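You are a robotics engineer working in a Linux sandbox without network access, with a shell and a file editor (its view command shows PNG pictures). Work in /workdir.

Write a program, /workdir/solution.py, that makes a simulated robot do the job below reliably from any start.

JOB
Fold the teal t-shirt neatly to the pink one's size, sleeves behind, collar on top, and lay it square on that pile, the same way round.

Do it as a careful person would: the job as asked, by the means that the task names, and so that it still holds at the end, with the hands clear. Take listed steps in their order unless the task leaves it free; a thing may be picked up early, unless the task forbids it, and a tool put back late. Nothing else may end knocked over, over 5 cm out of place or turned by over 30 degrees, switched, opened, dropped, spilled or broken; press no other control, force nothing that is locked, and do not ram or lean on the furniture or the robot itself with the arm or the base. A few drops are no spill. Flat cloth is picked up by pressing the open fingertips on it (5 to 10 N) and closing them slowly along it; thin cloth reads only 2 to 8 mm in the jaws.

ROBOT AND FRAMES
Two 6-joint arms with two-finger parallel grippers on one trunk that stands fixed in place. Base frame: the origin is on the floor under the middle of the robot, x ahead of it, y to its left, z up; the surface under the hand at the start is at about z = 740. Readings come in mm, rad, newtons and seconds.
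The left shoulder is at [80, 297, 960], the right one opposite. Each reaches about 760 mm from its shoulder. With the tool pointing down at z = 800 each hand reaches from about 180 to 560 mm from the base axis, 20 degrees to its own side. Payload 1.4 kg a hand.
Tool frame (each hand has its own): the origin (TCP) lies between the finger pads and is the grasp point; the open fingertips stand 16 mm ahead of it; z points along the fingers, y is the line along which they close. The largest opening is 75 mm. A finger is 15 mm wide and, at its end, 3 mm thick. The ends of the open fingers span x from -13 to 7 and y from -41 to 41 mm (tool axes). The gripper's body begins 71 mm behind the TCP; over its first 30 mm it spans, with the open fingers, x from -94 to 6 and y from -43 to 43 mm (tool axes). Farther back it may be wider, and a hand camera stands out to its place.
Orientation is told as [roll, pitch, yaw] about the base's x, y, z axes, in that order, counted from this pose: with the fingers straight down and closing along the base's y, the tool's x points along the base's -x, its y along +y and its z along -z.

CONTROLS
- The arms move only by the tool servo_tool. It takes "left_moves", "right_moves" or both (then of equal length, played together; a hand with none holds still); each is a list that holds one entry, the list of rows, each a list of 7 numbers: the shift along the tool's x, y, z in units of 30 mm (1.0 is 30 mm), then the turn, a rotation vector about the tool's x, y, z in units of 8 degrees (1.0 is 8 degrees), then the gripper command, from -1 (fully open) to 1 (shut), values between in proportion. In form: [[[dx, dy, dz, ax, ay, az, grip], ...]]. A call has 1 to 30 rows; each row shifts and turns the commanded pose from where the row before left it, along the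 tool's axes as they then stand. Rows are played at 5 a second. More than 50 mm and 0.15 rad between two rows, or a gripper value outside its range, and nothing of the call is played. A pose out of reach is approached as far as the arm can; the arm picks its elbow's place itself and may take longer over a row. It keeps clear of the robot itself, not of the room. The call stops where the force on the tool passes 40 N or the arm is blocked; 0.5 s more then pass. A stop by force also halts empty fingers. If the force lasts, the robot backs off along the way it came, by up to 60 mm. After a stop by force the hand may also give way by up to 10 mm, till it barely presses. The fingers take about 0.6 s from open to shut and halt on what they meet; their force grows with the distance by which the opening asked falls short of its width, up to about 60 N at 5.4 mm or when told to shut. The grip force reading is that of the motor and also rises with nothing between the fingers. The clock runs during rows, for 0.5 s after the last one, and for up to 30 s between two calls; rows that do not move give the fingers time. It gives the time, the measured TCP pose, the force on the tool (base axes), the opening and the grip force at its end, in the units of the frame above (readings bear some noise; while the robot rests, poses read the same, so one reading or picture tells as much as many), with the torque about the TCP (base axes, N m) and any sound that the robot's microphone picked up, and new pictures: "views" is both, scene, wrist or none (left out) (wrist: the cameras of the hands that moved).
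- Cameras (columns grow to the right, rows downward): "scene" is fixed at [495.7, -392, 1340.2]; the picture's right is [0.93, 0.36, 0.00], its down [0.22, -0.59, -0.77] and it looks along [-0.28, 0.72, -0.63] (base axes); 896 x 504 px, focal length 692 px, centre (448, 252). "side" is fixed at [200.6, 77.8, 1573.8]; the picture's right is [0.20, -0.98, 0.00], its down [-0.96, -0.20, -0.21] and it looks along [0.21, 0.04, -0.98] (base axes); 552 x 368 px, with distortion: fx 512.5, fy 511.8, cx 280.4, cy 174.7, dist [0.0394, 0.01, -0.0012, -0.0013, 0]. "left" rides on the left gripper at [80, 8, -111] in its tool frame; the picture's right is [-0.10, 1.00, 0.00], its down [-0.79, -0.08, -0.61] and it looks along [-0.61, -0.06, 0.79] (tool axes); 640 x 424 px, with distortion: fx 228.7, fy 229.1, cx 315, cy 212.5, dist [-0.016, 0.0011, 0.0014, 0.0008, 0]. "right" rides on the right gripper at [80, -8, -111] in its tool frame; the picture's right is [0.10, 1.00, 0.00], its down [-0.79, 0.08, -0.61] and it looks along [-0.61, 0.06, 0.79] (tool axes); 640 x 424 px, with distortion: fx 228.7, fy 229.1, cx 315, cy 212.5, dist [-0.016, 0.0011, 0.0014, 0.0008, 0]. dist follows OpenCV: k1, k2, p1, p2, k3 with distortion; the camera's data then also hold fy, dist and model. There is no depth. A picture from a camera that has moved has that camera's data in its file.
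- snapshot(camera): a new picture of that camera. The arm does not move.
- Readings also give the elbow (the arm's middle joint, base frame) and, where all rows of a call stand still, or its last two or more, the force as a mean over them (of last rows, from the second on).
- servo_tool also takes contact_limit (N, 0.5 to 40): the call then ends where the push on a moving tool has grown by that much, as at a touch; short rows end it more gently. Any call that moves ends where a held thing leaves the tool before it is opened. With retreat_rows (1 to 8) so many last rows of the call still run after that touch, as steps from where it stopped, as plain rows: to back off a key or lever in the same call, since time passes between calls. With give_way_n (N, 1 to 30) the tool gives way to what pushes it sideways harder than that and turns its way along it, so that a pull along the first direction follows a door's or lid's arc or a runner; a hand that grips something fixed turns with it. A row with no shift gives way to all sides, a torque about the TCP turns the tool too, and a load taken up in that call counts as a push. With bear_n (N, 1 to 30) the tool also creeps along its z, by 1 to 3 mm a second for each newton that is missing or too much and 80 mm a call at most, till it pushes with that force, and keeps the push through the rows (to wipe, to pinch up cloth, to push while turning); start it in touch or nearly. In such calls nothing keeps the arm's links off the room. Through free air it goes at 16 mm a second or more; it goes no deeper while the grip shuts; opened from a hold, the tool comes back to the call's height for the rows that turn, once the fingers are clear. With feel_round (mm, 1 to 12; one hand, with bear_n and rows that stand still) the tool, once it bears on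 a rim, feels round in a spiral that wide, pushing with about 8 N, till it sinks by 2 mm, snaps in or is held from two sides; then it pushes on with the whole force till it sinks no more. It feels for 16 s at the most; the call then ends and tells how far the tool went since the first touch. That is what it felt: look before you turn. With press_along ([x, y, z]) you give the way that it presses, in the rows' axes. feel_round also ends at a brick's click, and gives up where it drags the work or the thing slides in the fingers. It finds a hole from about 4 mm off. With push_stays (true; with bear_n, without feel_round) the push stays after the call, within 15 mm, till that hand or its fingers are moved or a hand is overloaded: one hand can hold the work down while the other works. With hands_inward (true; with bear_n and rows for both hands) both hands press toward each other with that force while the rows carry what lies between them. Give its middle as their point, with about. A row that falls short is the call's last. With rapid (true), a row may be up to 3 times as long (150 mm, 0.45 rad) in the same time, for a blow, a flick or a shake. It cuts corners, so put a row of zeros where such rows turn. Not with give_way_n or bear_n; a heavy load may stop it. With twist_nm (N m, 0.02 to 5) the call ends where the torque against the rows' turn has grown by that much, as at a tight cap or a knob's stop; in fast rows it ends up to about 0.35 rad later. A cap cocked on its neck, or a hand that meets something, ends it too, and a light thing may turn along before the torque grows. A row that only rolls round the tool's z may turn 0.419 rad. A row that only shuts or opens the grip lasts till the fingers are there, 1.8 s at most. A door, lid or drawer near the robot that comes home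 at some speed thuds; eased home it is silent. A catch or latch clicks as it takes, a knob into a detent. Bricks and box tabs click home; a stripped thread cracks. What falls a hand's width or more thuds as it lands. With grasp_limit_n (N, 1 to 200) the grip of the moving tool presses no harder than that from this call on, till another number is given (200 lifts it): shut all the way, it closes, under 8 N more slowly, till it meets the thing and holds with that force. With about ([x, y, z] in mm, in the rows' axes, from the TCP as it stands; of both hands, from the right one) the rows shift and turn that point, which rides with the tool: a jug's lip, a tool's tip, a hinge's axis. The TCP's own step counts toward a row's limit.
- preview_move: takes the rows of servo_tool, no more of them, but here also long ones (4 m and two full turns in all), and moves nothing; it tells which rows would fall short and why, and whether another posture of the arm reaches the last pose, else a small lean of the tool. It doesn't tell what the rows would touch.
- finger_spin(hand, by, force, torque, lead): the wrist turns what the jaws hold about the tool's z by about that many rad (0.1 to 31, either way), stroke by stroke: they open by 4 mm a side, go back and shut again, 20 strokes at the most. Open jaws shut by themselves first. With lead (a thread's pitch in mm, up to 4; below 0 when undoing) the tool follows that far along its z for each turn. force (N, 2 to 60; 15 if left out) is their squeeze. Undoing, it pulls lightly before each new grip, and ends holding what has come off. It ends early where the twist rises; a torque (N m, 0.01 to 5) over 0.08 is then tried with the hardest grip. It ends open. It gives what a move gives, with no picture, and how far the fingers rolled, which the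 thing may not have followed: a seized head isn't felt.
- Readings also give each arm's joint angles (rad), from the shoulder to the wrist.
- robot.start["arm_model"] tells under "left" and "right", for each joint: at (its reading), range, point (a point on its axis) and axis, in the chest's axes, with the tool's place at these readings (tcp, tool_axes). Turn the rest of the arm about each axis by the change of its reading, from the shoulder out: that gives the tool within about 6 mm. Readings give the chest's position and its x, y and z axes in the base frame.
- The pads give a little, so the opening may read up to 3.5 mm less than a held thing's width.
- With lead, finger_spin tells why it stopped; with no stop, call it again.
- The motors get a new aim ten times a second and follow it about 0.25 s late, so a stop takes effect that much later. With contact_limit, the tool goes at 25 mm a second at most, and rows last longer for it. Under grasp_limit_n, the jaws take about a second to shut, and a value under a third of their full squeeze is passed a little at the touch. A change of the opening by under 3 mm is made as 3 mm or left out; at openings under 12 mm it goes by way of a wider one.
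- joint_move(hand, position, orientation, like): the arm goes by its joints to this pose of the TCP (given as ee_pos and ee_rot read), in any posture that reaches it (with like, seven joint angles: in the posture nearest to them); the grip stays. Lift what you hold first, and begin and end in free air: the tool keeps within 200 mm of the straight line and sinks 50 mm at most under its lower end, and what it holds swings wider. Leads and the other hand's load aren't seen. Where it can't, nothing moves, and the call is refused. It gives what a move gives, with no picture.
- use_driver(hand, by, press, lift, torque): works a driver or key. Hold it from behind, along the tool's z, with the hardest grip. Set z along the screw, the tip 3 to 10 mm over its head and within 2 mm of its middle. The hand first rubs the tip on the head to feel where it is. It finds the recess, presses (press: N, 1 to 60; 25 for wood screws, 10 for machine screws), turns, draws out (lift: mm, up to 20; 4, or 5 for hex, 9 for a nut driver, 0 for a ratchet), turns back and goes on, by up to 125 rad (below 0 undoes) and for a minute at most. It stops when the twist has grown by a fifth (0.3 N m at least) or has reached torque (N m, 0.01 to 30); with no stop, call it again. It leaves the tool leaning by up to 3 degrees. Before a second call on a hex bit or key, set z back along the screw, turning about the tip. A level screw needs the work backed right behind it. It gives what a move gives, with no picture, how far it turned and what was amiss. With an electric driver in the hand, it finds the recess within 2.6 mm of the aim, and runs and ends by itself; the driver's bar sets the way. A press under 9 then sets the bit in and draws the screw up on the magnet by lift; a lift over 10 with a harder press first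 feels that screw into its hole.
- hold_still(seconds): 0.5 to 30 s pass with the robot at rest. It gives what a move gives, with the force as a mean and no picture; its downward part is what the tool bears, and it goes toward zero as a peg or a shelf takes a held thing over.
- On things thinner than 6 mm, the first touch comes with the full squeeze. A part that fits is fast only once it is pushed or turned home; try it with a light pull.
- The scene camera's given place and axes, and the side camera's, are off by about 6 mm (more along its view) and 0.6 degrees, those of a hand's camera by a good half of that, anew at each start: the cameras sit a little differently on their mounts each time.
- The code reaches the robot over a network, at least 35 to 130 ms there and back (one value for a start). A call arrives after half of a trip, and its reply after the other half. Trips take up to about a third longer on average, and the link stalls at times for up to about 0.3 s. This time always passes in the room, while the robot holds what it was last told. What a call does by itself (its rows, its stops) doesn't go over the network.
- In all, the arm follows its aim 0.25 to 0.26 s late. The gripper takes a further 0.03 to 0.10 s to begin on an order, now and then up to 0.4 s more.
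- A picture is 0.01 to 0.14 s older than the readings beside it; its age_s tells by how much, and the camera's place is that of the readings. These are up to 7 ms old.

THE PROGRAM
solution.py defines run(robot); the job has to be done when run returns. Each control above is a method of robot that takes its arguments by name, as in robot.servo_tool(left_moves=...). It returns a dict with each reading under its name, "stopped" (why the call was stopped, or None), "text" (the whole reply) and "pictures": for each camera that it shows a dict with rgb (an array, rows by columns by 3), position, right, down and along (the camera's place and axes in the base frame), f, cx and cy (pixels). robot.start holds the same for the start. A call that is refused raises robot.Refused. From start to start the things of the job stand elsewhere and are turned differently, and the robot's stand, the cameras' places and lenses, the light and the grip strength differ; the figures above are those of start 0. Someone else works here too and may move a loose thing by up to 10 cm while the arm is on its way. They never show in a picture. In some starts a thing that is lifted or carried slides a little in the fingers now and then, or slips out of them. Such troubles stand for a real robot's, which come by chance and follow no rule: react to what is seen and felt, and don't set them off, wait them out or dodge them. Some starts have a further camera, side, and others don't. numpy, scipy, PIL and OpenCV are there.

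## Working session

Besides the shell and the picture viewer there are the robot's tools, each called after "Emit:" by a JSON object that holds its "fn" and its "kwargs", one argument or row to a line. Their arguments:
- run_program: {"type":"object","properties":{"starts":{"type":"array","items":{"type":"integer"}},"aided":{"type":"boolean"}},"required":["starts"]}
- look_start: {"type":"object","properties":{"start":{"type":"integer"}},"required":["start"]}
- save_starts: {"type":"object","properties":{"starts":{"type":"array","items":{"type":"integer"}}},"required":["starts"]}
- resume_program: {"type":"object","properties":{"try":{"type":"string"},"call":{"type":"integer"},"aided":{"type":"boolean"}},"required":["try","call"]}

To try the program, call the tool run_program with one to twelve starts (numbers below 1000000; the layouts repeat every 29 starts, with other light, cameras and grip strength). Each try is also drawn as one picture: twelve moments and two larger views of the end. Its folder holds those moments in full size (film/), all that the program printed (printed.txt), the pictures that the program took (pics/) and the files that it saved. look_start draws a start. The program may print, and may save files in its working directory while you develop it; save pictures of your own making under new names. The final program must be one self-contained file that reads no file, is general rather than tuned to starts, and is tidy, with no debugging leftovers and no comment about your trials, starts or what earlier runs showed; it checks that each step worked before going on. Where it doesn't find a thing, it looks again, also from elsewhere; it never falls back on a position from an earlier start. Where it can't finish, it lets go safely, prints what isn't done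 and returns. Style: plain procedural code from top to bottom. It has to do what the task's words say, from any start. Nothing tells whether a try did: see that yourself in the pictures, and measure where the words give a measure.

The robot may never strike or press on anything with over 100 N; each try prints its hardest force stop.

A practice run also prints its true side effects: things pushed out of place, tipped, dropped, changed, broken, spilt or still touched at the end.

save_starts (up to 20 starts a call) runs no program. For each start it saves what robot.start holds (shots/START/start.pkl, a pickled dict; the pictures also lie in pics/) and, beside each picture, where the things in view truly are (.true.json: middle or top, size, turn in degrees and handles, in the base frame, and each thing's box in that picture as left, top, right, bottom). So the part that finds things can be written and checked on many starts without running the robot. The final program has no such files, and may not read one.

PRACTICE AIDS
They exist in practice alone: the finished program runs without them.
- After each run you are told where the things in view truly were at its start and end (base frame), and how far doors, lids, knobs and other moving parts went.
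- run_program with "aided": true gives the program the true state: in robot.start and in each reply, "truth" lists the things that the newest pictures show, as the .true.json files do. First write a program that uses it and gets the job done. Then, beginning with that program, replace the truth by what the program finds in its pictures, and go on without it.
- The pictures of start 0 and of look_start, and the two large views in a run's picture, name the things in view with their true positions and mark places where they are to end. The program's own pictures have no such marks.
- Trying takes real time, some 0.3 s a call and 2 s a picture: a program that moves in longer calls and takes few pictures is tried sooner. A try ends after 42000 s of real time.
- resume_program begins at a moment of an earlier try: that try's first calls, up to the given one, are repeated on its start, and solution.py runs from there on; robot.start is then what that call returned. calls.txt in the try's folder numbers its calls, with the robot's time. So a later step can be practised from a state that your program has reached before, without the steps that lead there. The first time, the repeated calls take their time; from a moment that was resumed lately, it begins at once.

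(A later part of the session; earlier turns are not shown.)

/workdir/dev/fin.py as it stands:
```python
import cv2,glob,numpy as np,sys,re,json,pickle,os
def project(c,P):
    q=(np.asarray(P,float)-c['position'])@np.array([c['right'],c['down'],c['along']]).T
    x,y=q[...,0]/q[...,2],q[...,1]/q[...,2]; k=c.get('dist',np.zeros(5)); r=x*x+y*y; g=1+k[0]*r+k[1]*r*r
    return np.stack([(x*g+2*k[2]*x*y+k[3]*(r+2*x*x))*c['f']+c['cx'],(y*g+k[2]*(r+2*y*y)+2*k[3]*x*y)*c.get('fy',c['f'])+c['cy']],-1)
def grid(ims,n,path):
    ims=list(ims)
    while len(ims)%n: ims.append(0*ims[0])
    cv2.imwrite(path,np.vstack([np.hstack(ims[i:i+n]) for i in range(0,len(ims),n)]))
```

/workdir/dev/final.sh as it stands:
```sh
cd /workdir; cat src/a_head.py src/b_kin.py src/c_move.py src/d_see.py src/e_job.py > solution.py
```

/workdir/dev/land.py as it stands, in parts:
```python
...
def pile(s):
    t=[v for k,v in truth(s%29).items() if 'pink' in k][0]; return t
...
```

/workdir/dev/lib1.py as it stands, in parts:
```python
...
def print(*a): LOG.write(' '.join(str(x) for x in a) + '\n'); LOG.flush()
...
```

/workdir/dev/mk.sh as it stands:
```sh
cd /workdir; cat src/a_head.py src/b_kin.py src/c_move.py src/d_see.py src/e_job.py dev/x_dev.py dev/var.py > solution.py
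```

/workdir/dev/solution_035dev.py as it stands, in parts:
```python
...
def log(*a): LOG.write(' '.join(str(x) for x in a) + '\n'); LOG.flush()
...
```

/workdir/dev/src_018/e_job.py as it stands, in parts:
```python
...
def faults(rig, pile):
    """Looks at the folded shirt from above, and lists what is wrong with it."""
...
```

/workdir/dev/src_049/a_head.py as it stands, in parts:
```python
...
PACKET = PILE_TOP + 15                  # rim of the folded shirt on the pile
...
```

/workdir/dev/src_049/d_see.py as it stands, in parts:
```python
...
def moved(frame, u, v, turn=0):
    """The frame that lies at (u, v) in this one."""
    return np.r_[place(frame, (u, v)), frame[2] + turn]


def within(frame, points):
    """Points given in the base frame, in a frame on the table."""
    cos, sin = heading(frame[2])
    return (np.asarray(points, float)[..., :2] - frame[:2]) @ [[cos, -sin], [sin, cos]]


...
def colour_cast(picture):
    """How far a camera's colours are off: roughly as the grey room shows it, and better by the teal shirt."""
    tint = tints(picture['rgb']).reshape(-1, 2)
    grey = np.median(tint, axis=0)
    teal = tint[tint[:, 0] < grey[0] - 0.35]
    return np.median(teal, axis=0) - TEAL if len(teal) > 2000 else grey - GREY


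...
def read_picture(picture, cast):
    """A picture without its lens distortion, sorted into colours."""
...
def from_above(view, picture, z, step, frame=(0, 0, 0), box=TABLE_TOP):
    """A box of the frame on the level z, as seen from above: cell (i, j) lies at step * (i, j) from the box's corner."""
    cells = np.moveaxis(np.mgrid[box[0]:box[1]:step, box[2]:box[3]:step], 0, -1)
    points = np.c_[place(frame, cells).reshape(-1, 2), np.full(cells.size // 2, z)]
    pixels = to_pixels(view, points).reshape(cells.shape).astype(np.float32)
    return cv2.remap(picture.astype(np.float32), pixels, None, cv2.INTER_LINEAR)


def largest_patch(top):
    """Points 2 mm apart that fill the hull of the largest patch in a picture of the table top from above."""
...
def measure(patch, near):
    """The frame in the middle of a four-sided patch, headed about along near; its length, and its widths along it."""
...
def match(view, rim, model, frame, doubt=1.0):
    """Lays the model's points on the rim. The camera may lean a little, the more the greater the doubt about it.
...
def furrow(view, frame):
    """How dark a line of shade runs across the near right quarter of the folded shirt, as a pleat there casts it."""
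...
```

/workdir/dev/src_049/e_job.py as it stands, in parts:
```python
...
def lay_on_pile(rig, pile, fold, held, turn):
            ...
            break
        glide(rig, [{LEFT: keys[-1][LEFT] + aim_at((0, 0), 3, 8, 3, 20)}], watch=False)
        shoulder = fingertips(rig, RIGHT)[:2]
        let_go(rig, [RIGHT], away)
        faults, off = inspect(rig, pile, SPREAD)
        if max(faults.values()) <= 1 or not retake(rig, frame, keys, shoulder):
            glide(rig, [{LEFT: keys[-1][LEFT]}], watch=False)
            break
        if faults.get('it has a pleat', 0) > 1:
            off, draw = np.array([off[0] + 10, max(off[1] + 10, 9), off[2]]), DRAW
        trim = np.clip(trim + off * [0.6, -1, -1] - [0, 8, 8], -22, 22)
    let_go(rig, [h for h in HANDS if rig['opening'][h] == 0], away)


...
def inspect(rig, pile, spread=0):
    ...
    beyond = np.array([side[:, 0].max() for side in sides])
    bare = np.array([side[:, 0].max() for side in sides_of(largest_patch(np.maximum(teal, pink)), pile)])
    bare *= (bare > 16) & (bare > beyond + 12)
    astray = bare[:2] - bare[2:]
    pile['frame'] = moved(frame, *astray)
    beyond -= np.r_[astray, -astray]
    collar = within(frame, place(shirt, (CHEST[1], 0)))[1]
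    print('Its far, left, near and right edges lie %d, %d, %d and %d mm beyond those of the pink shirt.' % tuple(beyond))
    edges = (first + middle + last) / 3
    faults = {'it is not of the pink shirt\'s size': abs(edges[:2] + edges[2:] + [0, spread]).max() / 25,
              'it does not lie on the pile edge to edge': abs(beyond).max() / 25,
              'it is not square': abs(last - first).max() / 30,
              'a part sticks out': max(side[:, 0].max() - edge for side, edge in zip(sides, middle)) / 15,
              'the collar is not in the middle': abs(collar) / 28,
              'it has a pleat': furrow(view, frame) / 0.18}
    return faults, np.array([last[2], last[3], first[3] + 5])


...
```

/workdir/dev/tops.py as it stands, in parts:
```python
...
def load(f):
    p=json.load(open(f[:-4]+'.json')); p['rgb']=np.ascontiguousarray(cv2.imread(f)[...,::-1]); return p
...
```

View /tmp/a.png

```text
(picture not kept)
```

```bash
cd /workdir && cat dev/fur2.py | head -50; ls /tmp/fur.pkl; ls runs/049_start307 | head -60; grep -n "= inspect\|= follow\|= find_pile" runs/049_start307/log.txt; nproc
```

```text
import pickle,numpy as np,cv2,sys
D=pickle.load(open('/tmp/fur.pkl','rb'))
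def grown(mask, pixels): return cv2.dilate(mask.astype(np.uint8), np.ones((2 * pixels + 1, 2 * pixels + 1))) > 0
def new(teal,shade):
    cloth = cv2.morphologyEx(teal, cv2.MORPH_CLOSE, np.ones((9, 1))) > 0.99
    dips = cv2.morphologyEx(cv2.blur(np.minimum(shade, np.percentile(shade[teal > 0.99], 90)) * cloth, (9, 1)), cv2.MORPH_BLACKHAT, np.ones((25, 1)))
    near = cv2.erode(cloth.astype(np.uint8), np.ones((17, 7))) > 0
    return np.percentile((dips * near)[20:125, 10:80].max(0), 70)
T=[]
for d in D: d['new']=new(d['teal'],d['shade'])
S=sorted([d for d in D if max(d['new'],d['old'])>0.1],key=lambda d:-d['new'])
for d in S:
    im=d['rgb'][::-1,::-1,::-1]; im=(im*150/np.percentile(im[...,1][30:90,30:70],70)).clip(0,255).astype(np.uint8); im=np.ascontiguousarray(im[25:])
    im=cv2.resize(im,None,fx=1.25,fy=1.25); cv2.putText(im,d['name'],(2,11),0,0.4,(0,255,255),1); cv2.putText(im,'%.2f %.2f'%(d['new'],d['old']),(2,23),0,0.4,(255,255,255),1); T.append(im)
n=13
while len(T)%n: T.append(T[0]*0)
cv2.imwrite('/tmp/a.png',np.vstack([np.hstack(T[i:i+n]) for i in range(0,len(T),n)])); print(len(S))
/tmp/fur.pkl
calls.txt
film
film.png
log.txt
m_01_touch_left.pkl
m_01_touch_left.png
m_02_touch_right.pkl
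m_02_touch_right.png
m_03_i1_right.pkl
m_03_i1_right.png
m_04_touch_right.pkl
m_04_touch_right.png
m_05_i2_right.pkl
m_05_i2_right.png
m_06_touch_right.pkl
m_06_touch_right.png
m_07_i3_right.pkl
m_07_i3_right.png
m_08_end_right.pkl
m_08_end_right.png
pics
printed.txt
solution.py
view_001_scene.pkl
view_003_left.pkl
view_004_right.pkl
view_007_left.pkl
view_009_left.pkl
view_011_left.pkl
view_013_left.pkl
view_015_left.pkl
view_017_left.pkl
view_020_right.pkl
view_022_right.pkl
view_024_right.pkl
view_026_right.pkl
view_028_right.pkl
view_030_scene.pkl
view_032_right.pkl
view_034_right.pkl
view_036_left.pkl
view_037_right.pkl
view_038_scene.pkl
view_040_scene.pkl
view_054_right.pkl
view_056_left.pkl
view_057_scene.pkl
view_059_scene.pkl
view_068_right.pkl
view_069_scene.pkl
view_071_scene.pkl
view_078_left.pkl
view_086_right.pkl
view_088_right.pkl
view_090_scene.pkl
view_092_scene.pkl
view_106_right.pkl
view_108_right.pkl
view_110_scene.pkl
view_112_scene.pkl
26:  = find_pile {'frame': array([ 430.8, -309.7,   -9.4]), 'length': np.float64(237.45575013269985), 'width': np.float64(213.7118893758729)} 
65:  = follow_pile [ 430.8 -309.7   -9.4] 
104:  = follow_pile [ 430.8 -309.7   -9.4] 
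119:  = inspect i1 [0.23, 0.54, 0.15, 0.11, 0.13, 3.03] [ -9.2 -13.5  -8.6]
146:  = inspect i2 [0.17, 0.94, 0.38, 0.37, 0.14, 2.5] [-21.6 -14.8  -4.3]
172:  = inspect i3 [0.45, 0.8, 0.53, 0.63, 0.0, 0.13] [-6.5 -4.3 -2.4]
185:  = inspect end [0.37, 0.81, 0.39, 0.43, 0.17, 0.15] [-8.1 -1.   1.9]
2
```

```bash
cd /workdir && cat > dev/ds.py <<'E'
"""dataset of rectified inspection views -> /tmp/ds.pkl"""
import sys,pickle; sys.path.insert(0,'/workdir/dev')
from tops import *
D=[]
def add(name,v,rgb,f,L,W,cast):
    box=(-170,170,-170,170)
    patch=largest_patch(from_above(v,v['teal'],PACKET,2))
    if len(patch)<4000: return
    if f is None:
        f,_,_=measure(patch,0); f=moved(f,-4,-3); L,W=240,212
    im=from_above(v,rgb,PACKET,1,f,box); im=np.clip(im*np.exp(-np.array([cast[0],0,cast[1]])),0,255).astype(np.uint8)
    D.append(dict(name=name,rgb=im,teal=from_above(v,v['teal'],PACKET,1,f,box).astype(np.float16),shade=from_above(v,v['shade'],PACKET,1,f,box).astype(np.float16),
      patch=within(f,patch).astype(np.float32),L=L,W=W,old=furrow(v,f)))
for d in sorted(glob.glob('/workdir/runs/0[3-5]*_start*')):
    b=d.split('/')[-1][:3]; s=d.split('start')[-1]
    if not glob.glob(d+'/pics/000_right.png'): continue
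    cast=colour_cast(load(d+'/pics/000_right.png'))
    ms=[p for p in sorted(glob.glob(d+'/m_*_right.png')) if re.search(r'_(i\d|end)_right',p)]
    if ms:
        txt=open(d+'/log.txt').read().split('\n')
        l=[x for x in txt if '= follow_pile' in x]; fp=[x for x in txt if '= find_pile' in x]
        if not l: continue
        f=np.array([float(x) for x in l[-1].split('[')[1].split(']')[0].split()])
        L,W=[float(x) for x in re.findall(r'float64\(([\d.]+)\)',fp[-1])[:2]]
        for p in ms:
            c=pickle.load(open(p[:-4]+'.pkl','rb')); c['rgb']=np.ascontiguousarray(cv2.imread(p)[...,::-1])
            v=read_picture(c,cast); rgb=cv2.undistort(c['rgb'],v['lens'],np.array(c['dist'],float))
            add(s+p.split('_')[-2]+('' if b>'033' else '.'+b),v,rgb,f,L,W,cast)
    elif not glob.glob(d+'/log.txt') and b>='035':
        ps=sorted(glob.glob(d+'/pics/*right.png')); n=[int(p[-13:-10]) for p in ps]
        sec=[p for p,k in zip(ps,n) if k>95 and k-2 in n]
        for i,p in enumerate(sec):
            c=load(p); v=read_picture(c,cast); rgb=cv2.undistort(c['rgb'],v['lens'],np.array(c['dist'],float))
            add(s+('end' if p==sec[-1] else 'i%d'%(i+1))+'*',v,rgb,None,0,0,cast)
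pickle.dump(D,open('/tmp/ds.pkl','wb')); print(len(D))
E
time python3 dev/ds.py
cat > dev/ds1.py <<'E'
import pickle,numpy as np,cv2,sys
D=pickle.load(open('/tmp/ds.pkl','rb'))
def sheet(S,lab,n=10,size=188):
    T=[]
    for d in S:
        im=d['rgb'][20:-20,20:-20][::-1,::-1,::-1].astype(float); im=(im*150/np.percentile(im[...,1][80:220,80:220],70)).clip(0,255).astype(np.uint8)
        im=cv2.resize(np.ascontiguousarray(im),(size,size),interpolation=cv2.INTER_AREA); cv2.putText(im,d['name'],(2,11),0,0.42,(0,0,0),1); cv2.putText(im,lab(d),(2,size-4),0,0.42,(255,255,255),1); T.append(im)
    while len(T)%n: T.append(T[0]*0)
    cv2.imwrite('/tmp/a.png',np.vstack([np.hstack(T[i:i+n]) for i in range(0,len(T),n)]))
for d in D:
    p=d['patch']; d['cut']=np.array([((p*s).max(0).sum()-(p@s).max())/2**.5 for s in np.array([(1,1),(1,-1),(-1,1),(-1,-1)])])
    d['cutp']=np.array([(d['L']/2+d['W']/2+4-(p@s).max())/2**.5 for s in np.array([(1,1),(1,-1),(-1,1),(-1,-1)])])
if __name__=='__main__':
    G=[d for d in D if d['old']<0.18]
    print(len(G),np.percentile([d['cut'] for d in G],[50,90,97,100],axis=0).round(),np.percentile([d['cutp'] for d in G],[50,90,97,100],axis=0).round())
    S=sorted(G,key=lambda d:-d['cut'][3])[:40]
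    sheet(S,lambda d:'%.0f %.0f old %.2f'%(d['cut'][3],d['cutp'][3],d['old']))
E
python3 dev/ds1.py
```

```text
142
123 [[25. 17. 19. 14.]
 [32. 27. 26. 22.]
 [36. 31. 29. 29.]
 [39. 34. 51. 48.]] [[17. 12. 15. 15.]
 [23. 19. 23. 25.]
 [25. 21. 26. 28.]
 [28. 25. 38. 44.]]
real	0m38.330s
user	0m51.472s
sys	0m2.868s
```

View /tmp/a.png

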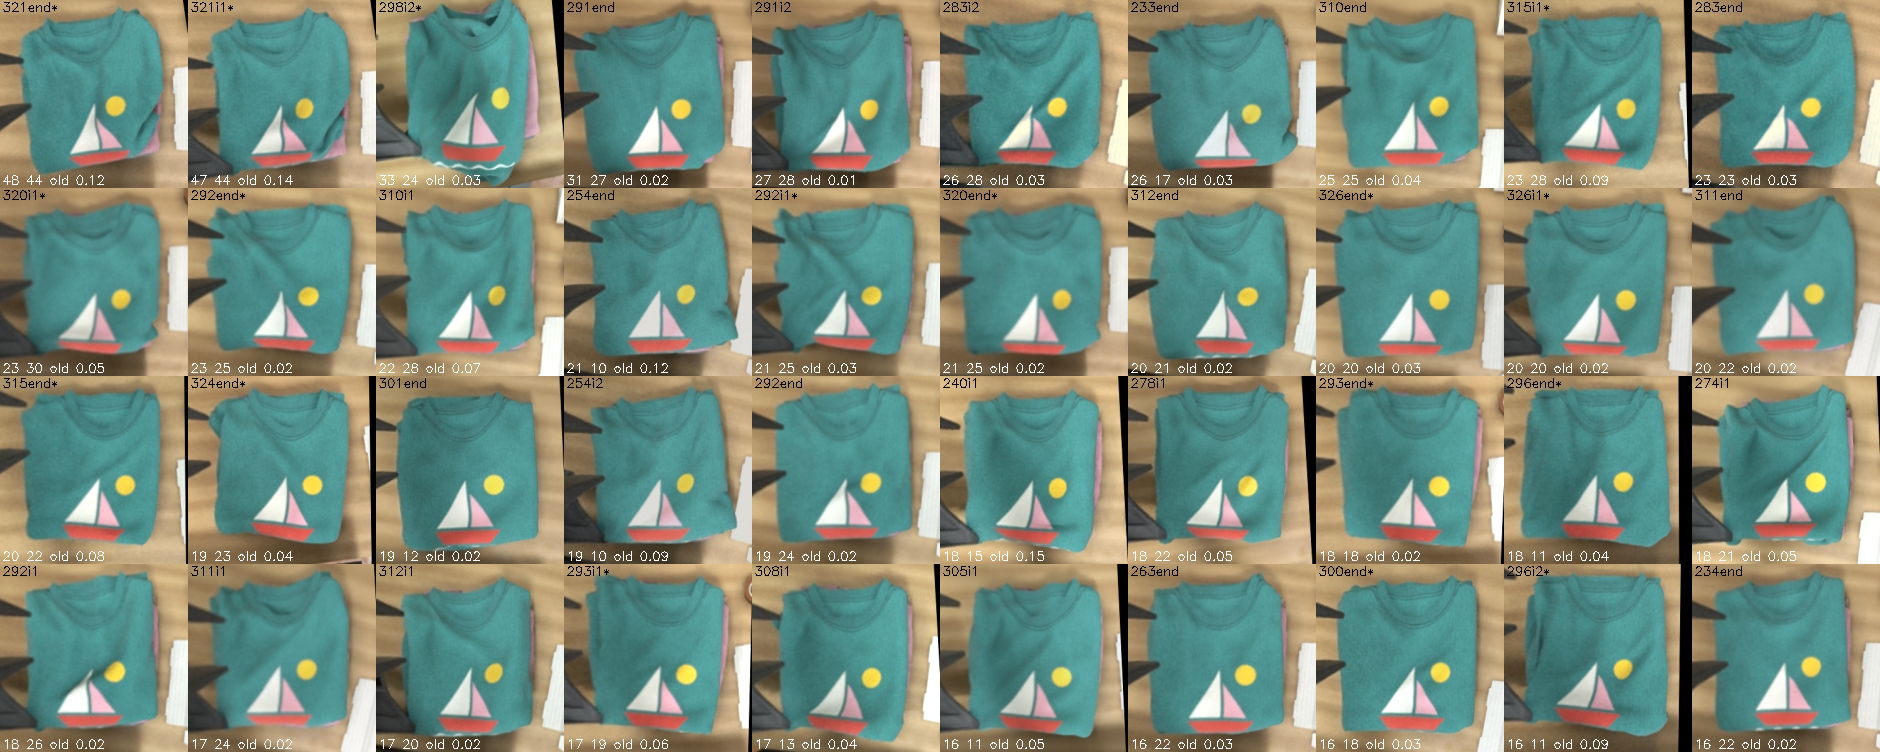

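```bash
cd /workdir && cat > dev/ds2.py <<'E'
import sys; sys.path.insert(0,'/workdir/dev')
from ds1 import *
import re
for k in range(4): print(k,[(d['name'],int(d['cutp'][k])) for d in sorted(D,key=lambda d:-d['cutp'][k])[:7]])
st=lambda d:re.match(r'\d+',d['name']).group()+('*' if '*' in d['name'] else '')
bad={st(d) for d in D if d['old']>0.18 or 'i2' in d['name']}|{'321*'}
S=[d for d in D if st(d) in bad]
sheet(S,lambda d:'%.0f %.0f old %.2f'%(d['cut'][3],d['cutp'][3],d['old']),n=10)
E
python3 dev/ds2.py
```

```text
0 [('303i1', 28), ('303end', 27), ('274end', 26), ('274i1', 25), ('305i1', 25), ('251end', 25), ('244end', 24)]
1 [('259i1', 30), ('325i1', 26), ('263end', 25), ('263i1', 24), ('321i1*', 21), ('312i1', 21), ('312end', 21)]
2 [('298i2*', 37), ('313i1*', 28), ('293i1*', 27), ('280i1', 26), ('319i1*', 25), ('292i1*', 25), ('267i2', 24)]
3 [('321i1*', 44), ('321end*', 43), ('307i2', 35), ('294i1*', 33), ('251i1', 32), ('251end', 31), ('307i1', 30)]
```

View /tmp/a.png

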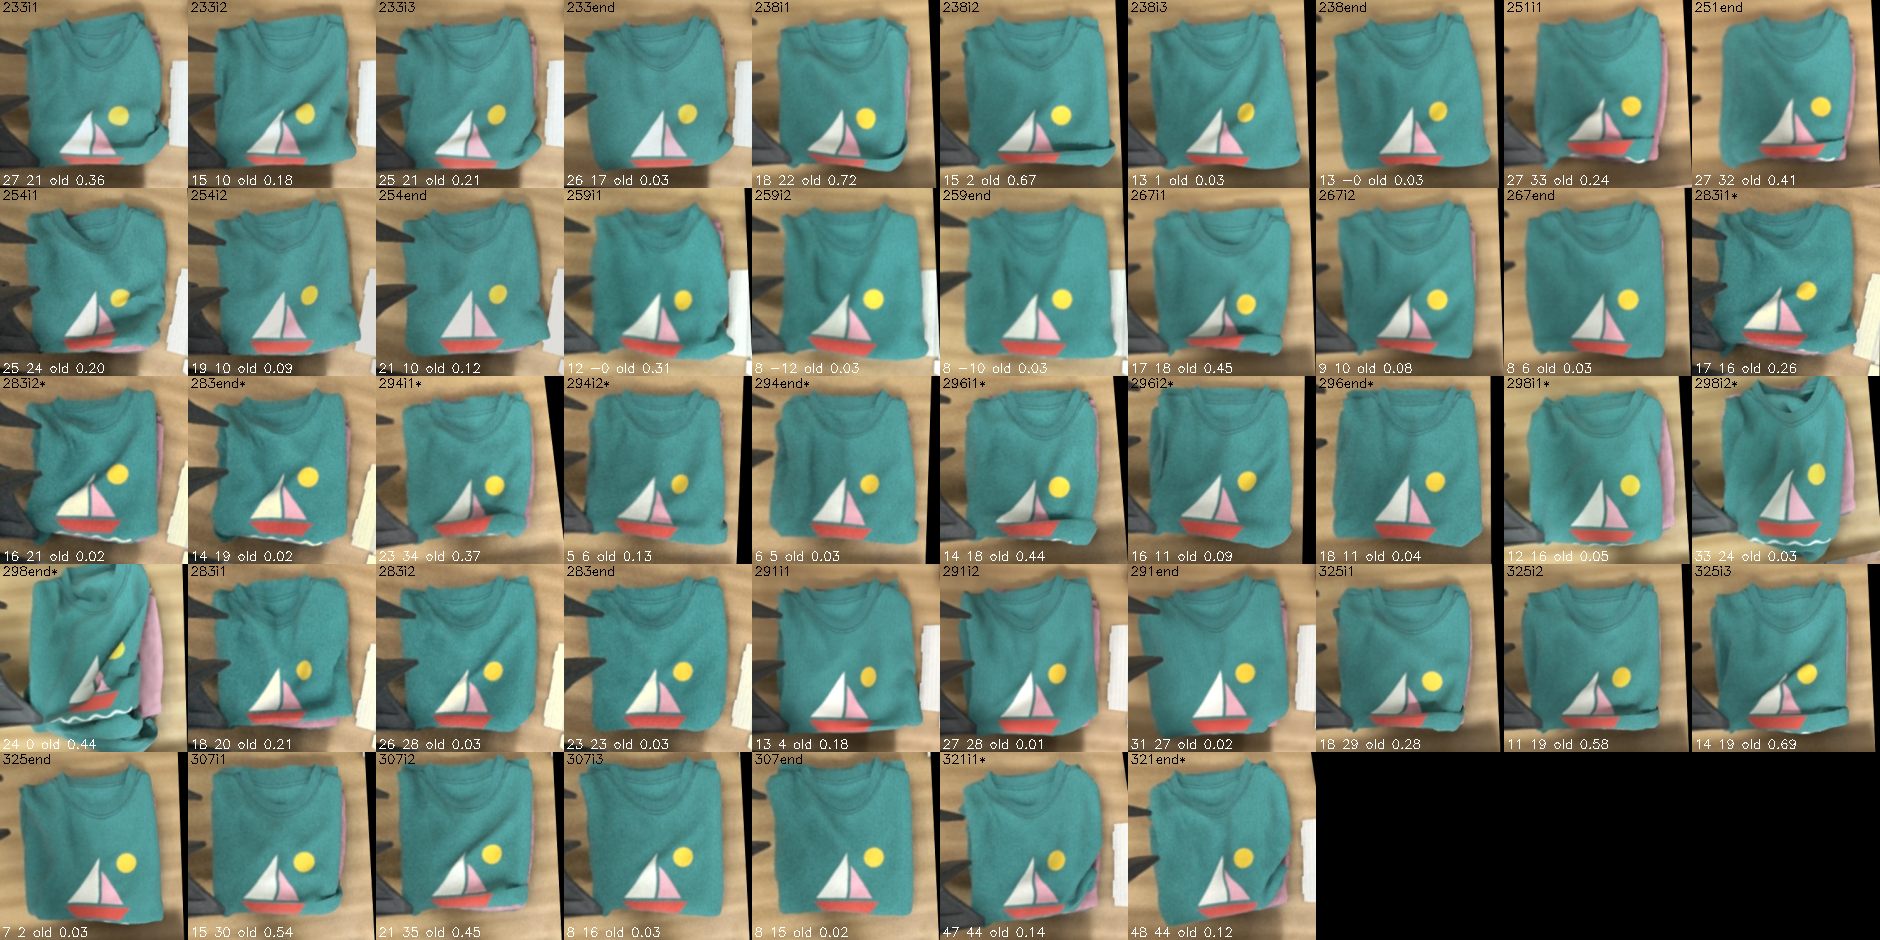

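```bash
cd /workdir && python3 - <<'E'
p='src/e_job.py'; s=open(p).read()
s=s.replace("""    edges = (first + middle + last) / 3
""","""    edges = (first + middle + last) / 3
    corners = (within(pile['frame'], patch) @ [[1, 1, -1, -1], [1, -1, 1, -1]]).max(0) - (pile['length'] + pile['width'] + 8) / 2
""")
s=s.replace("""              'it has a pleat': furrow(view, frame) / 0.18}""","""              'a corner is tucked in': -corners.min() / 50,
              'it has a pleat': furrow(view, frame) / 0.18}""")
s=s.replace("""        if faults.get('it has a pleat', 0) > 1:""","""        if any(faults.get(fault, 0) > 1 for fault in ('a corner is tucked in', 'it has a pleat')):""")
open(p,'w').write(s)
E
diff -r src dev/src_049; awk 'length>130' src/*.py; cat dev/dryall.sh; bash dev/mk.sh; bash dev/dryall.sh 12 27 2 | cut -c1-160
```

```text
diff -r src/e_job.py dev/src_049/e_job.py
302c302
<         if any(faults.get(fault, 0) > 1 for fault in ('a corner is tucked in', 'it has a pleat')):
---
>         if faults.get('it has a pleat', 0) > 1:
357d356
<     corners = (within(pile['frame'], patch) @ [[1, 1, -1, -1], [1, -1, 1, -1]]).max(0) - (pile['length'] + pile['width'] + 8) / 2
363d361
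<               'a corner is tucked in': -corners.min() / 50,
for s in "$@"; do (mkdir -p /tmp/dry/d$s; cd /tmp/dry/d$s; python3 /workdir/dev/dry3.py $s 2>&1 | grep '<<<\|Not\|Error' | cut -c1-150; echo $s $(grep widest log.txt | tail -1)) > /tmp/dry/o$s.txt & 
while [ $(jobs -r | wc -l) -ge 8 ]; do sleep 1; done; done; wait; for s in "$@"; do cat /tmp/dry/o$s.txt; done
12 = widest_swing -87.0 [-30, -30, -30, -30, -30, -26, -28, 0, 0] draw (0,) trim [0. 0. 0.]
27 = widest_swing -87.0 [-20, -24, -26, -24, -16, 10, 6, 0, 0] draw (0,) trim [1.1 0. 0. ]
2 = widest_swing -79.0 [-30, -30, -30, -30, -30, -6, -8, 0, 0] draw (0,) trim [0.4 0. 0. ]
```

```bash
cd /workdir && grep -h "= inspect" /tmp/dry/d12/log.txt /tmp/dry/d2/log.txt; python3 - <<'E'
import pickle,numpy as np
D=pickle.load(open('/tmp/ds.pkl','rb'))
sc=[(round(float(-((d['patch']@[[1,1,-1,-1],[1,-1,1,-1]]).max(0)-(d['L']+d['W']+8)/2).min()/50),2),d['name'],round(float(d['old'])/0.18,1)) for d in D]
print(sorted(sc,reverse=True)[:14])
E
cp -r src dev/src_051; bash dev/final.sh; awk 'length>130' solution.py | wc -l; python3 -c "import solution; print('ok')"; grep -c "open(" solution.py
```

```text
  = inspect i1 [0.24, 0.2, 0.0, 0.0, 0.07, 0.2, 0.0] [-3. -3.  2.]
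  = inspect end [0.32, 0.2, 0.0, 0.0, 0.07, 0.2, 0.0] [-3. -3.  2.]
  = inspect i1 [0.22, 0.22, 0.02, 0.02, 0.18, 0.28, 0.0] [-2.7 -2.3  2.9]
  = inspect end [0.34, 0.25, 0.03, 0.0, 0.18, 0.29, 0.0] [-2.7 -2.3  2.9]
[(1.25, '321i1*', 0.8), (1.24, '321end*', 0.7), (1.07, '298i2*', 0.2), (0.99, '307i2', 2.5), (0.95, '294i1*', 2.0), (0.92, '251i1', 1.3), (0.9, '251end', 2.3), (0.86, '307i1', 3.0), (0.86, '259i1', 1.7), (0.85, '320i1*', 0.3), (0.81, '325i1', 1.6), (0.81, '313i1*', 0.5), (0.81, '310i1', 0.4), (0.81, '291i2', 0.1)]
0
ok
0
```

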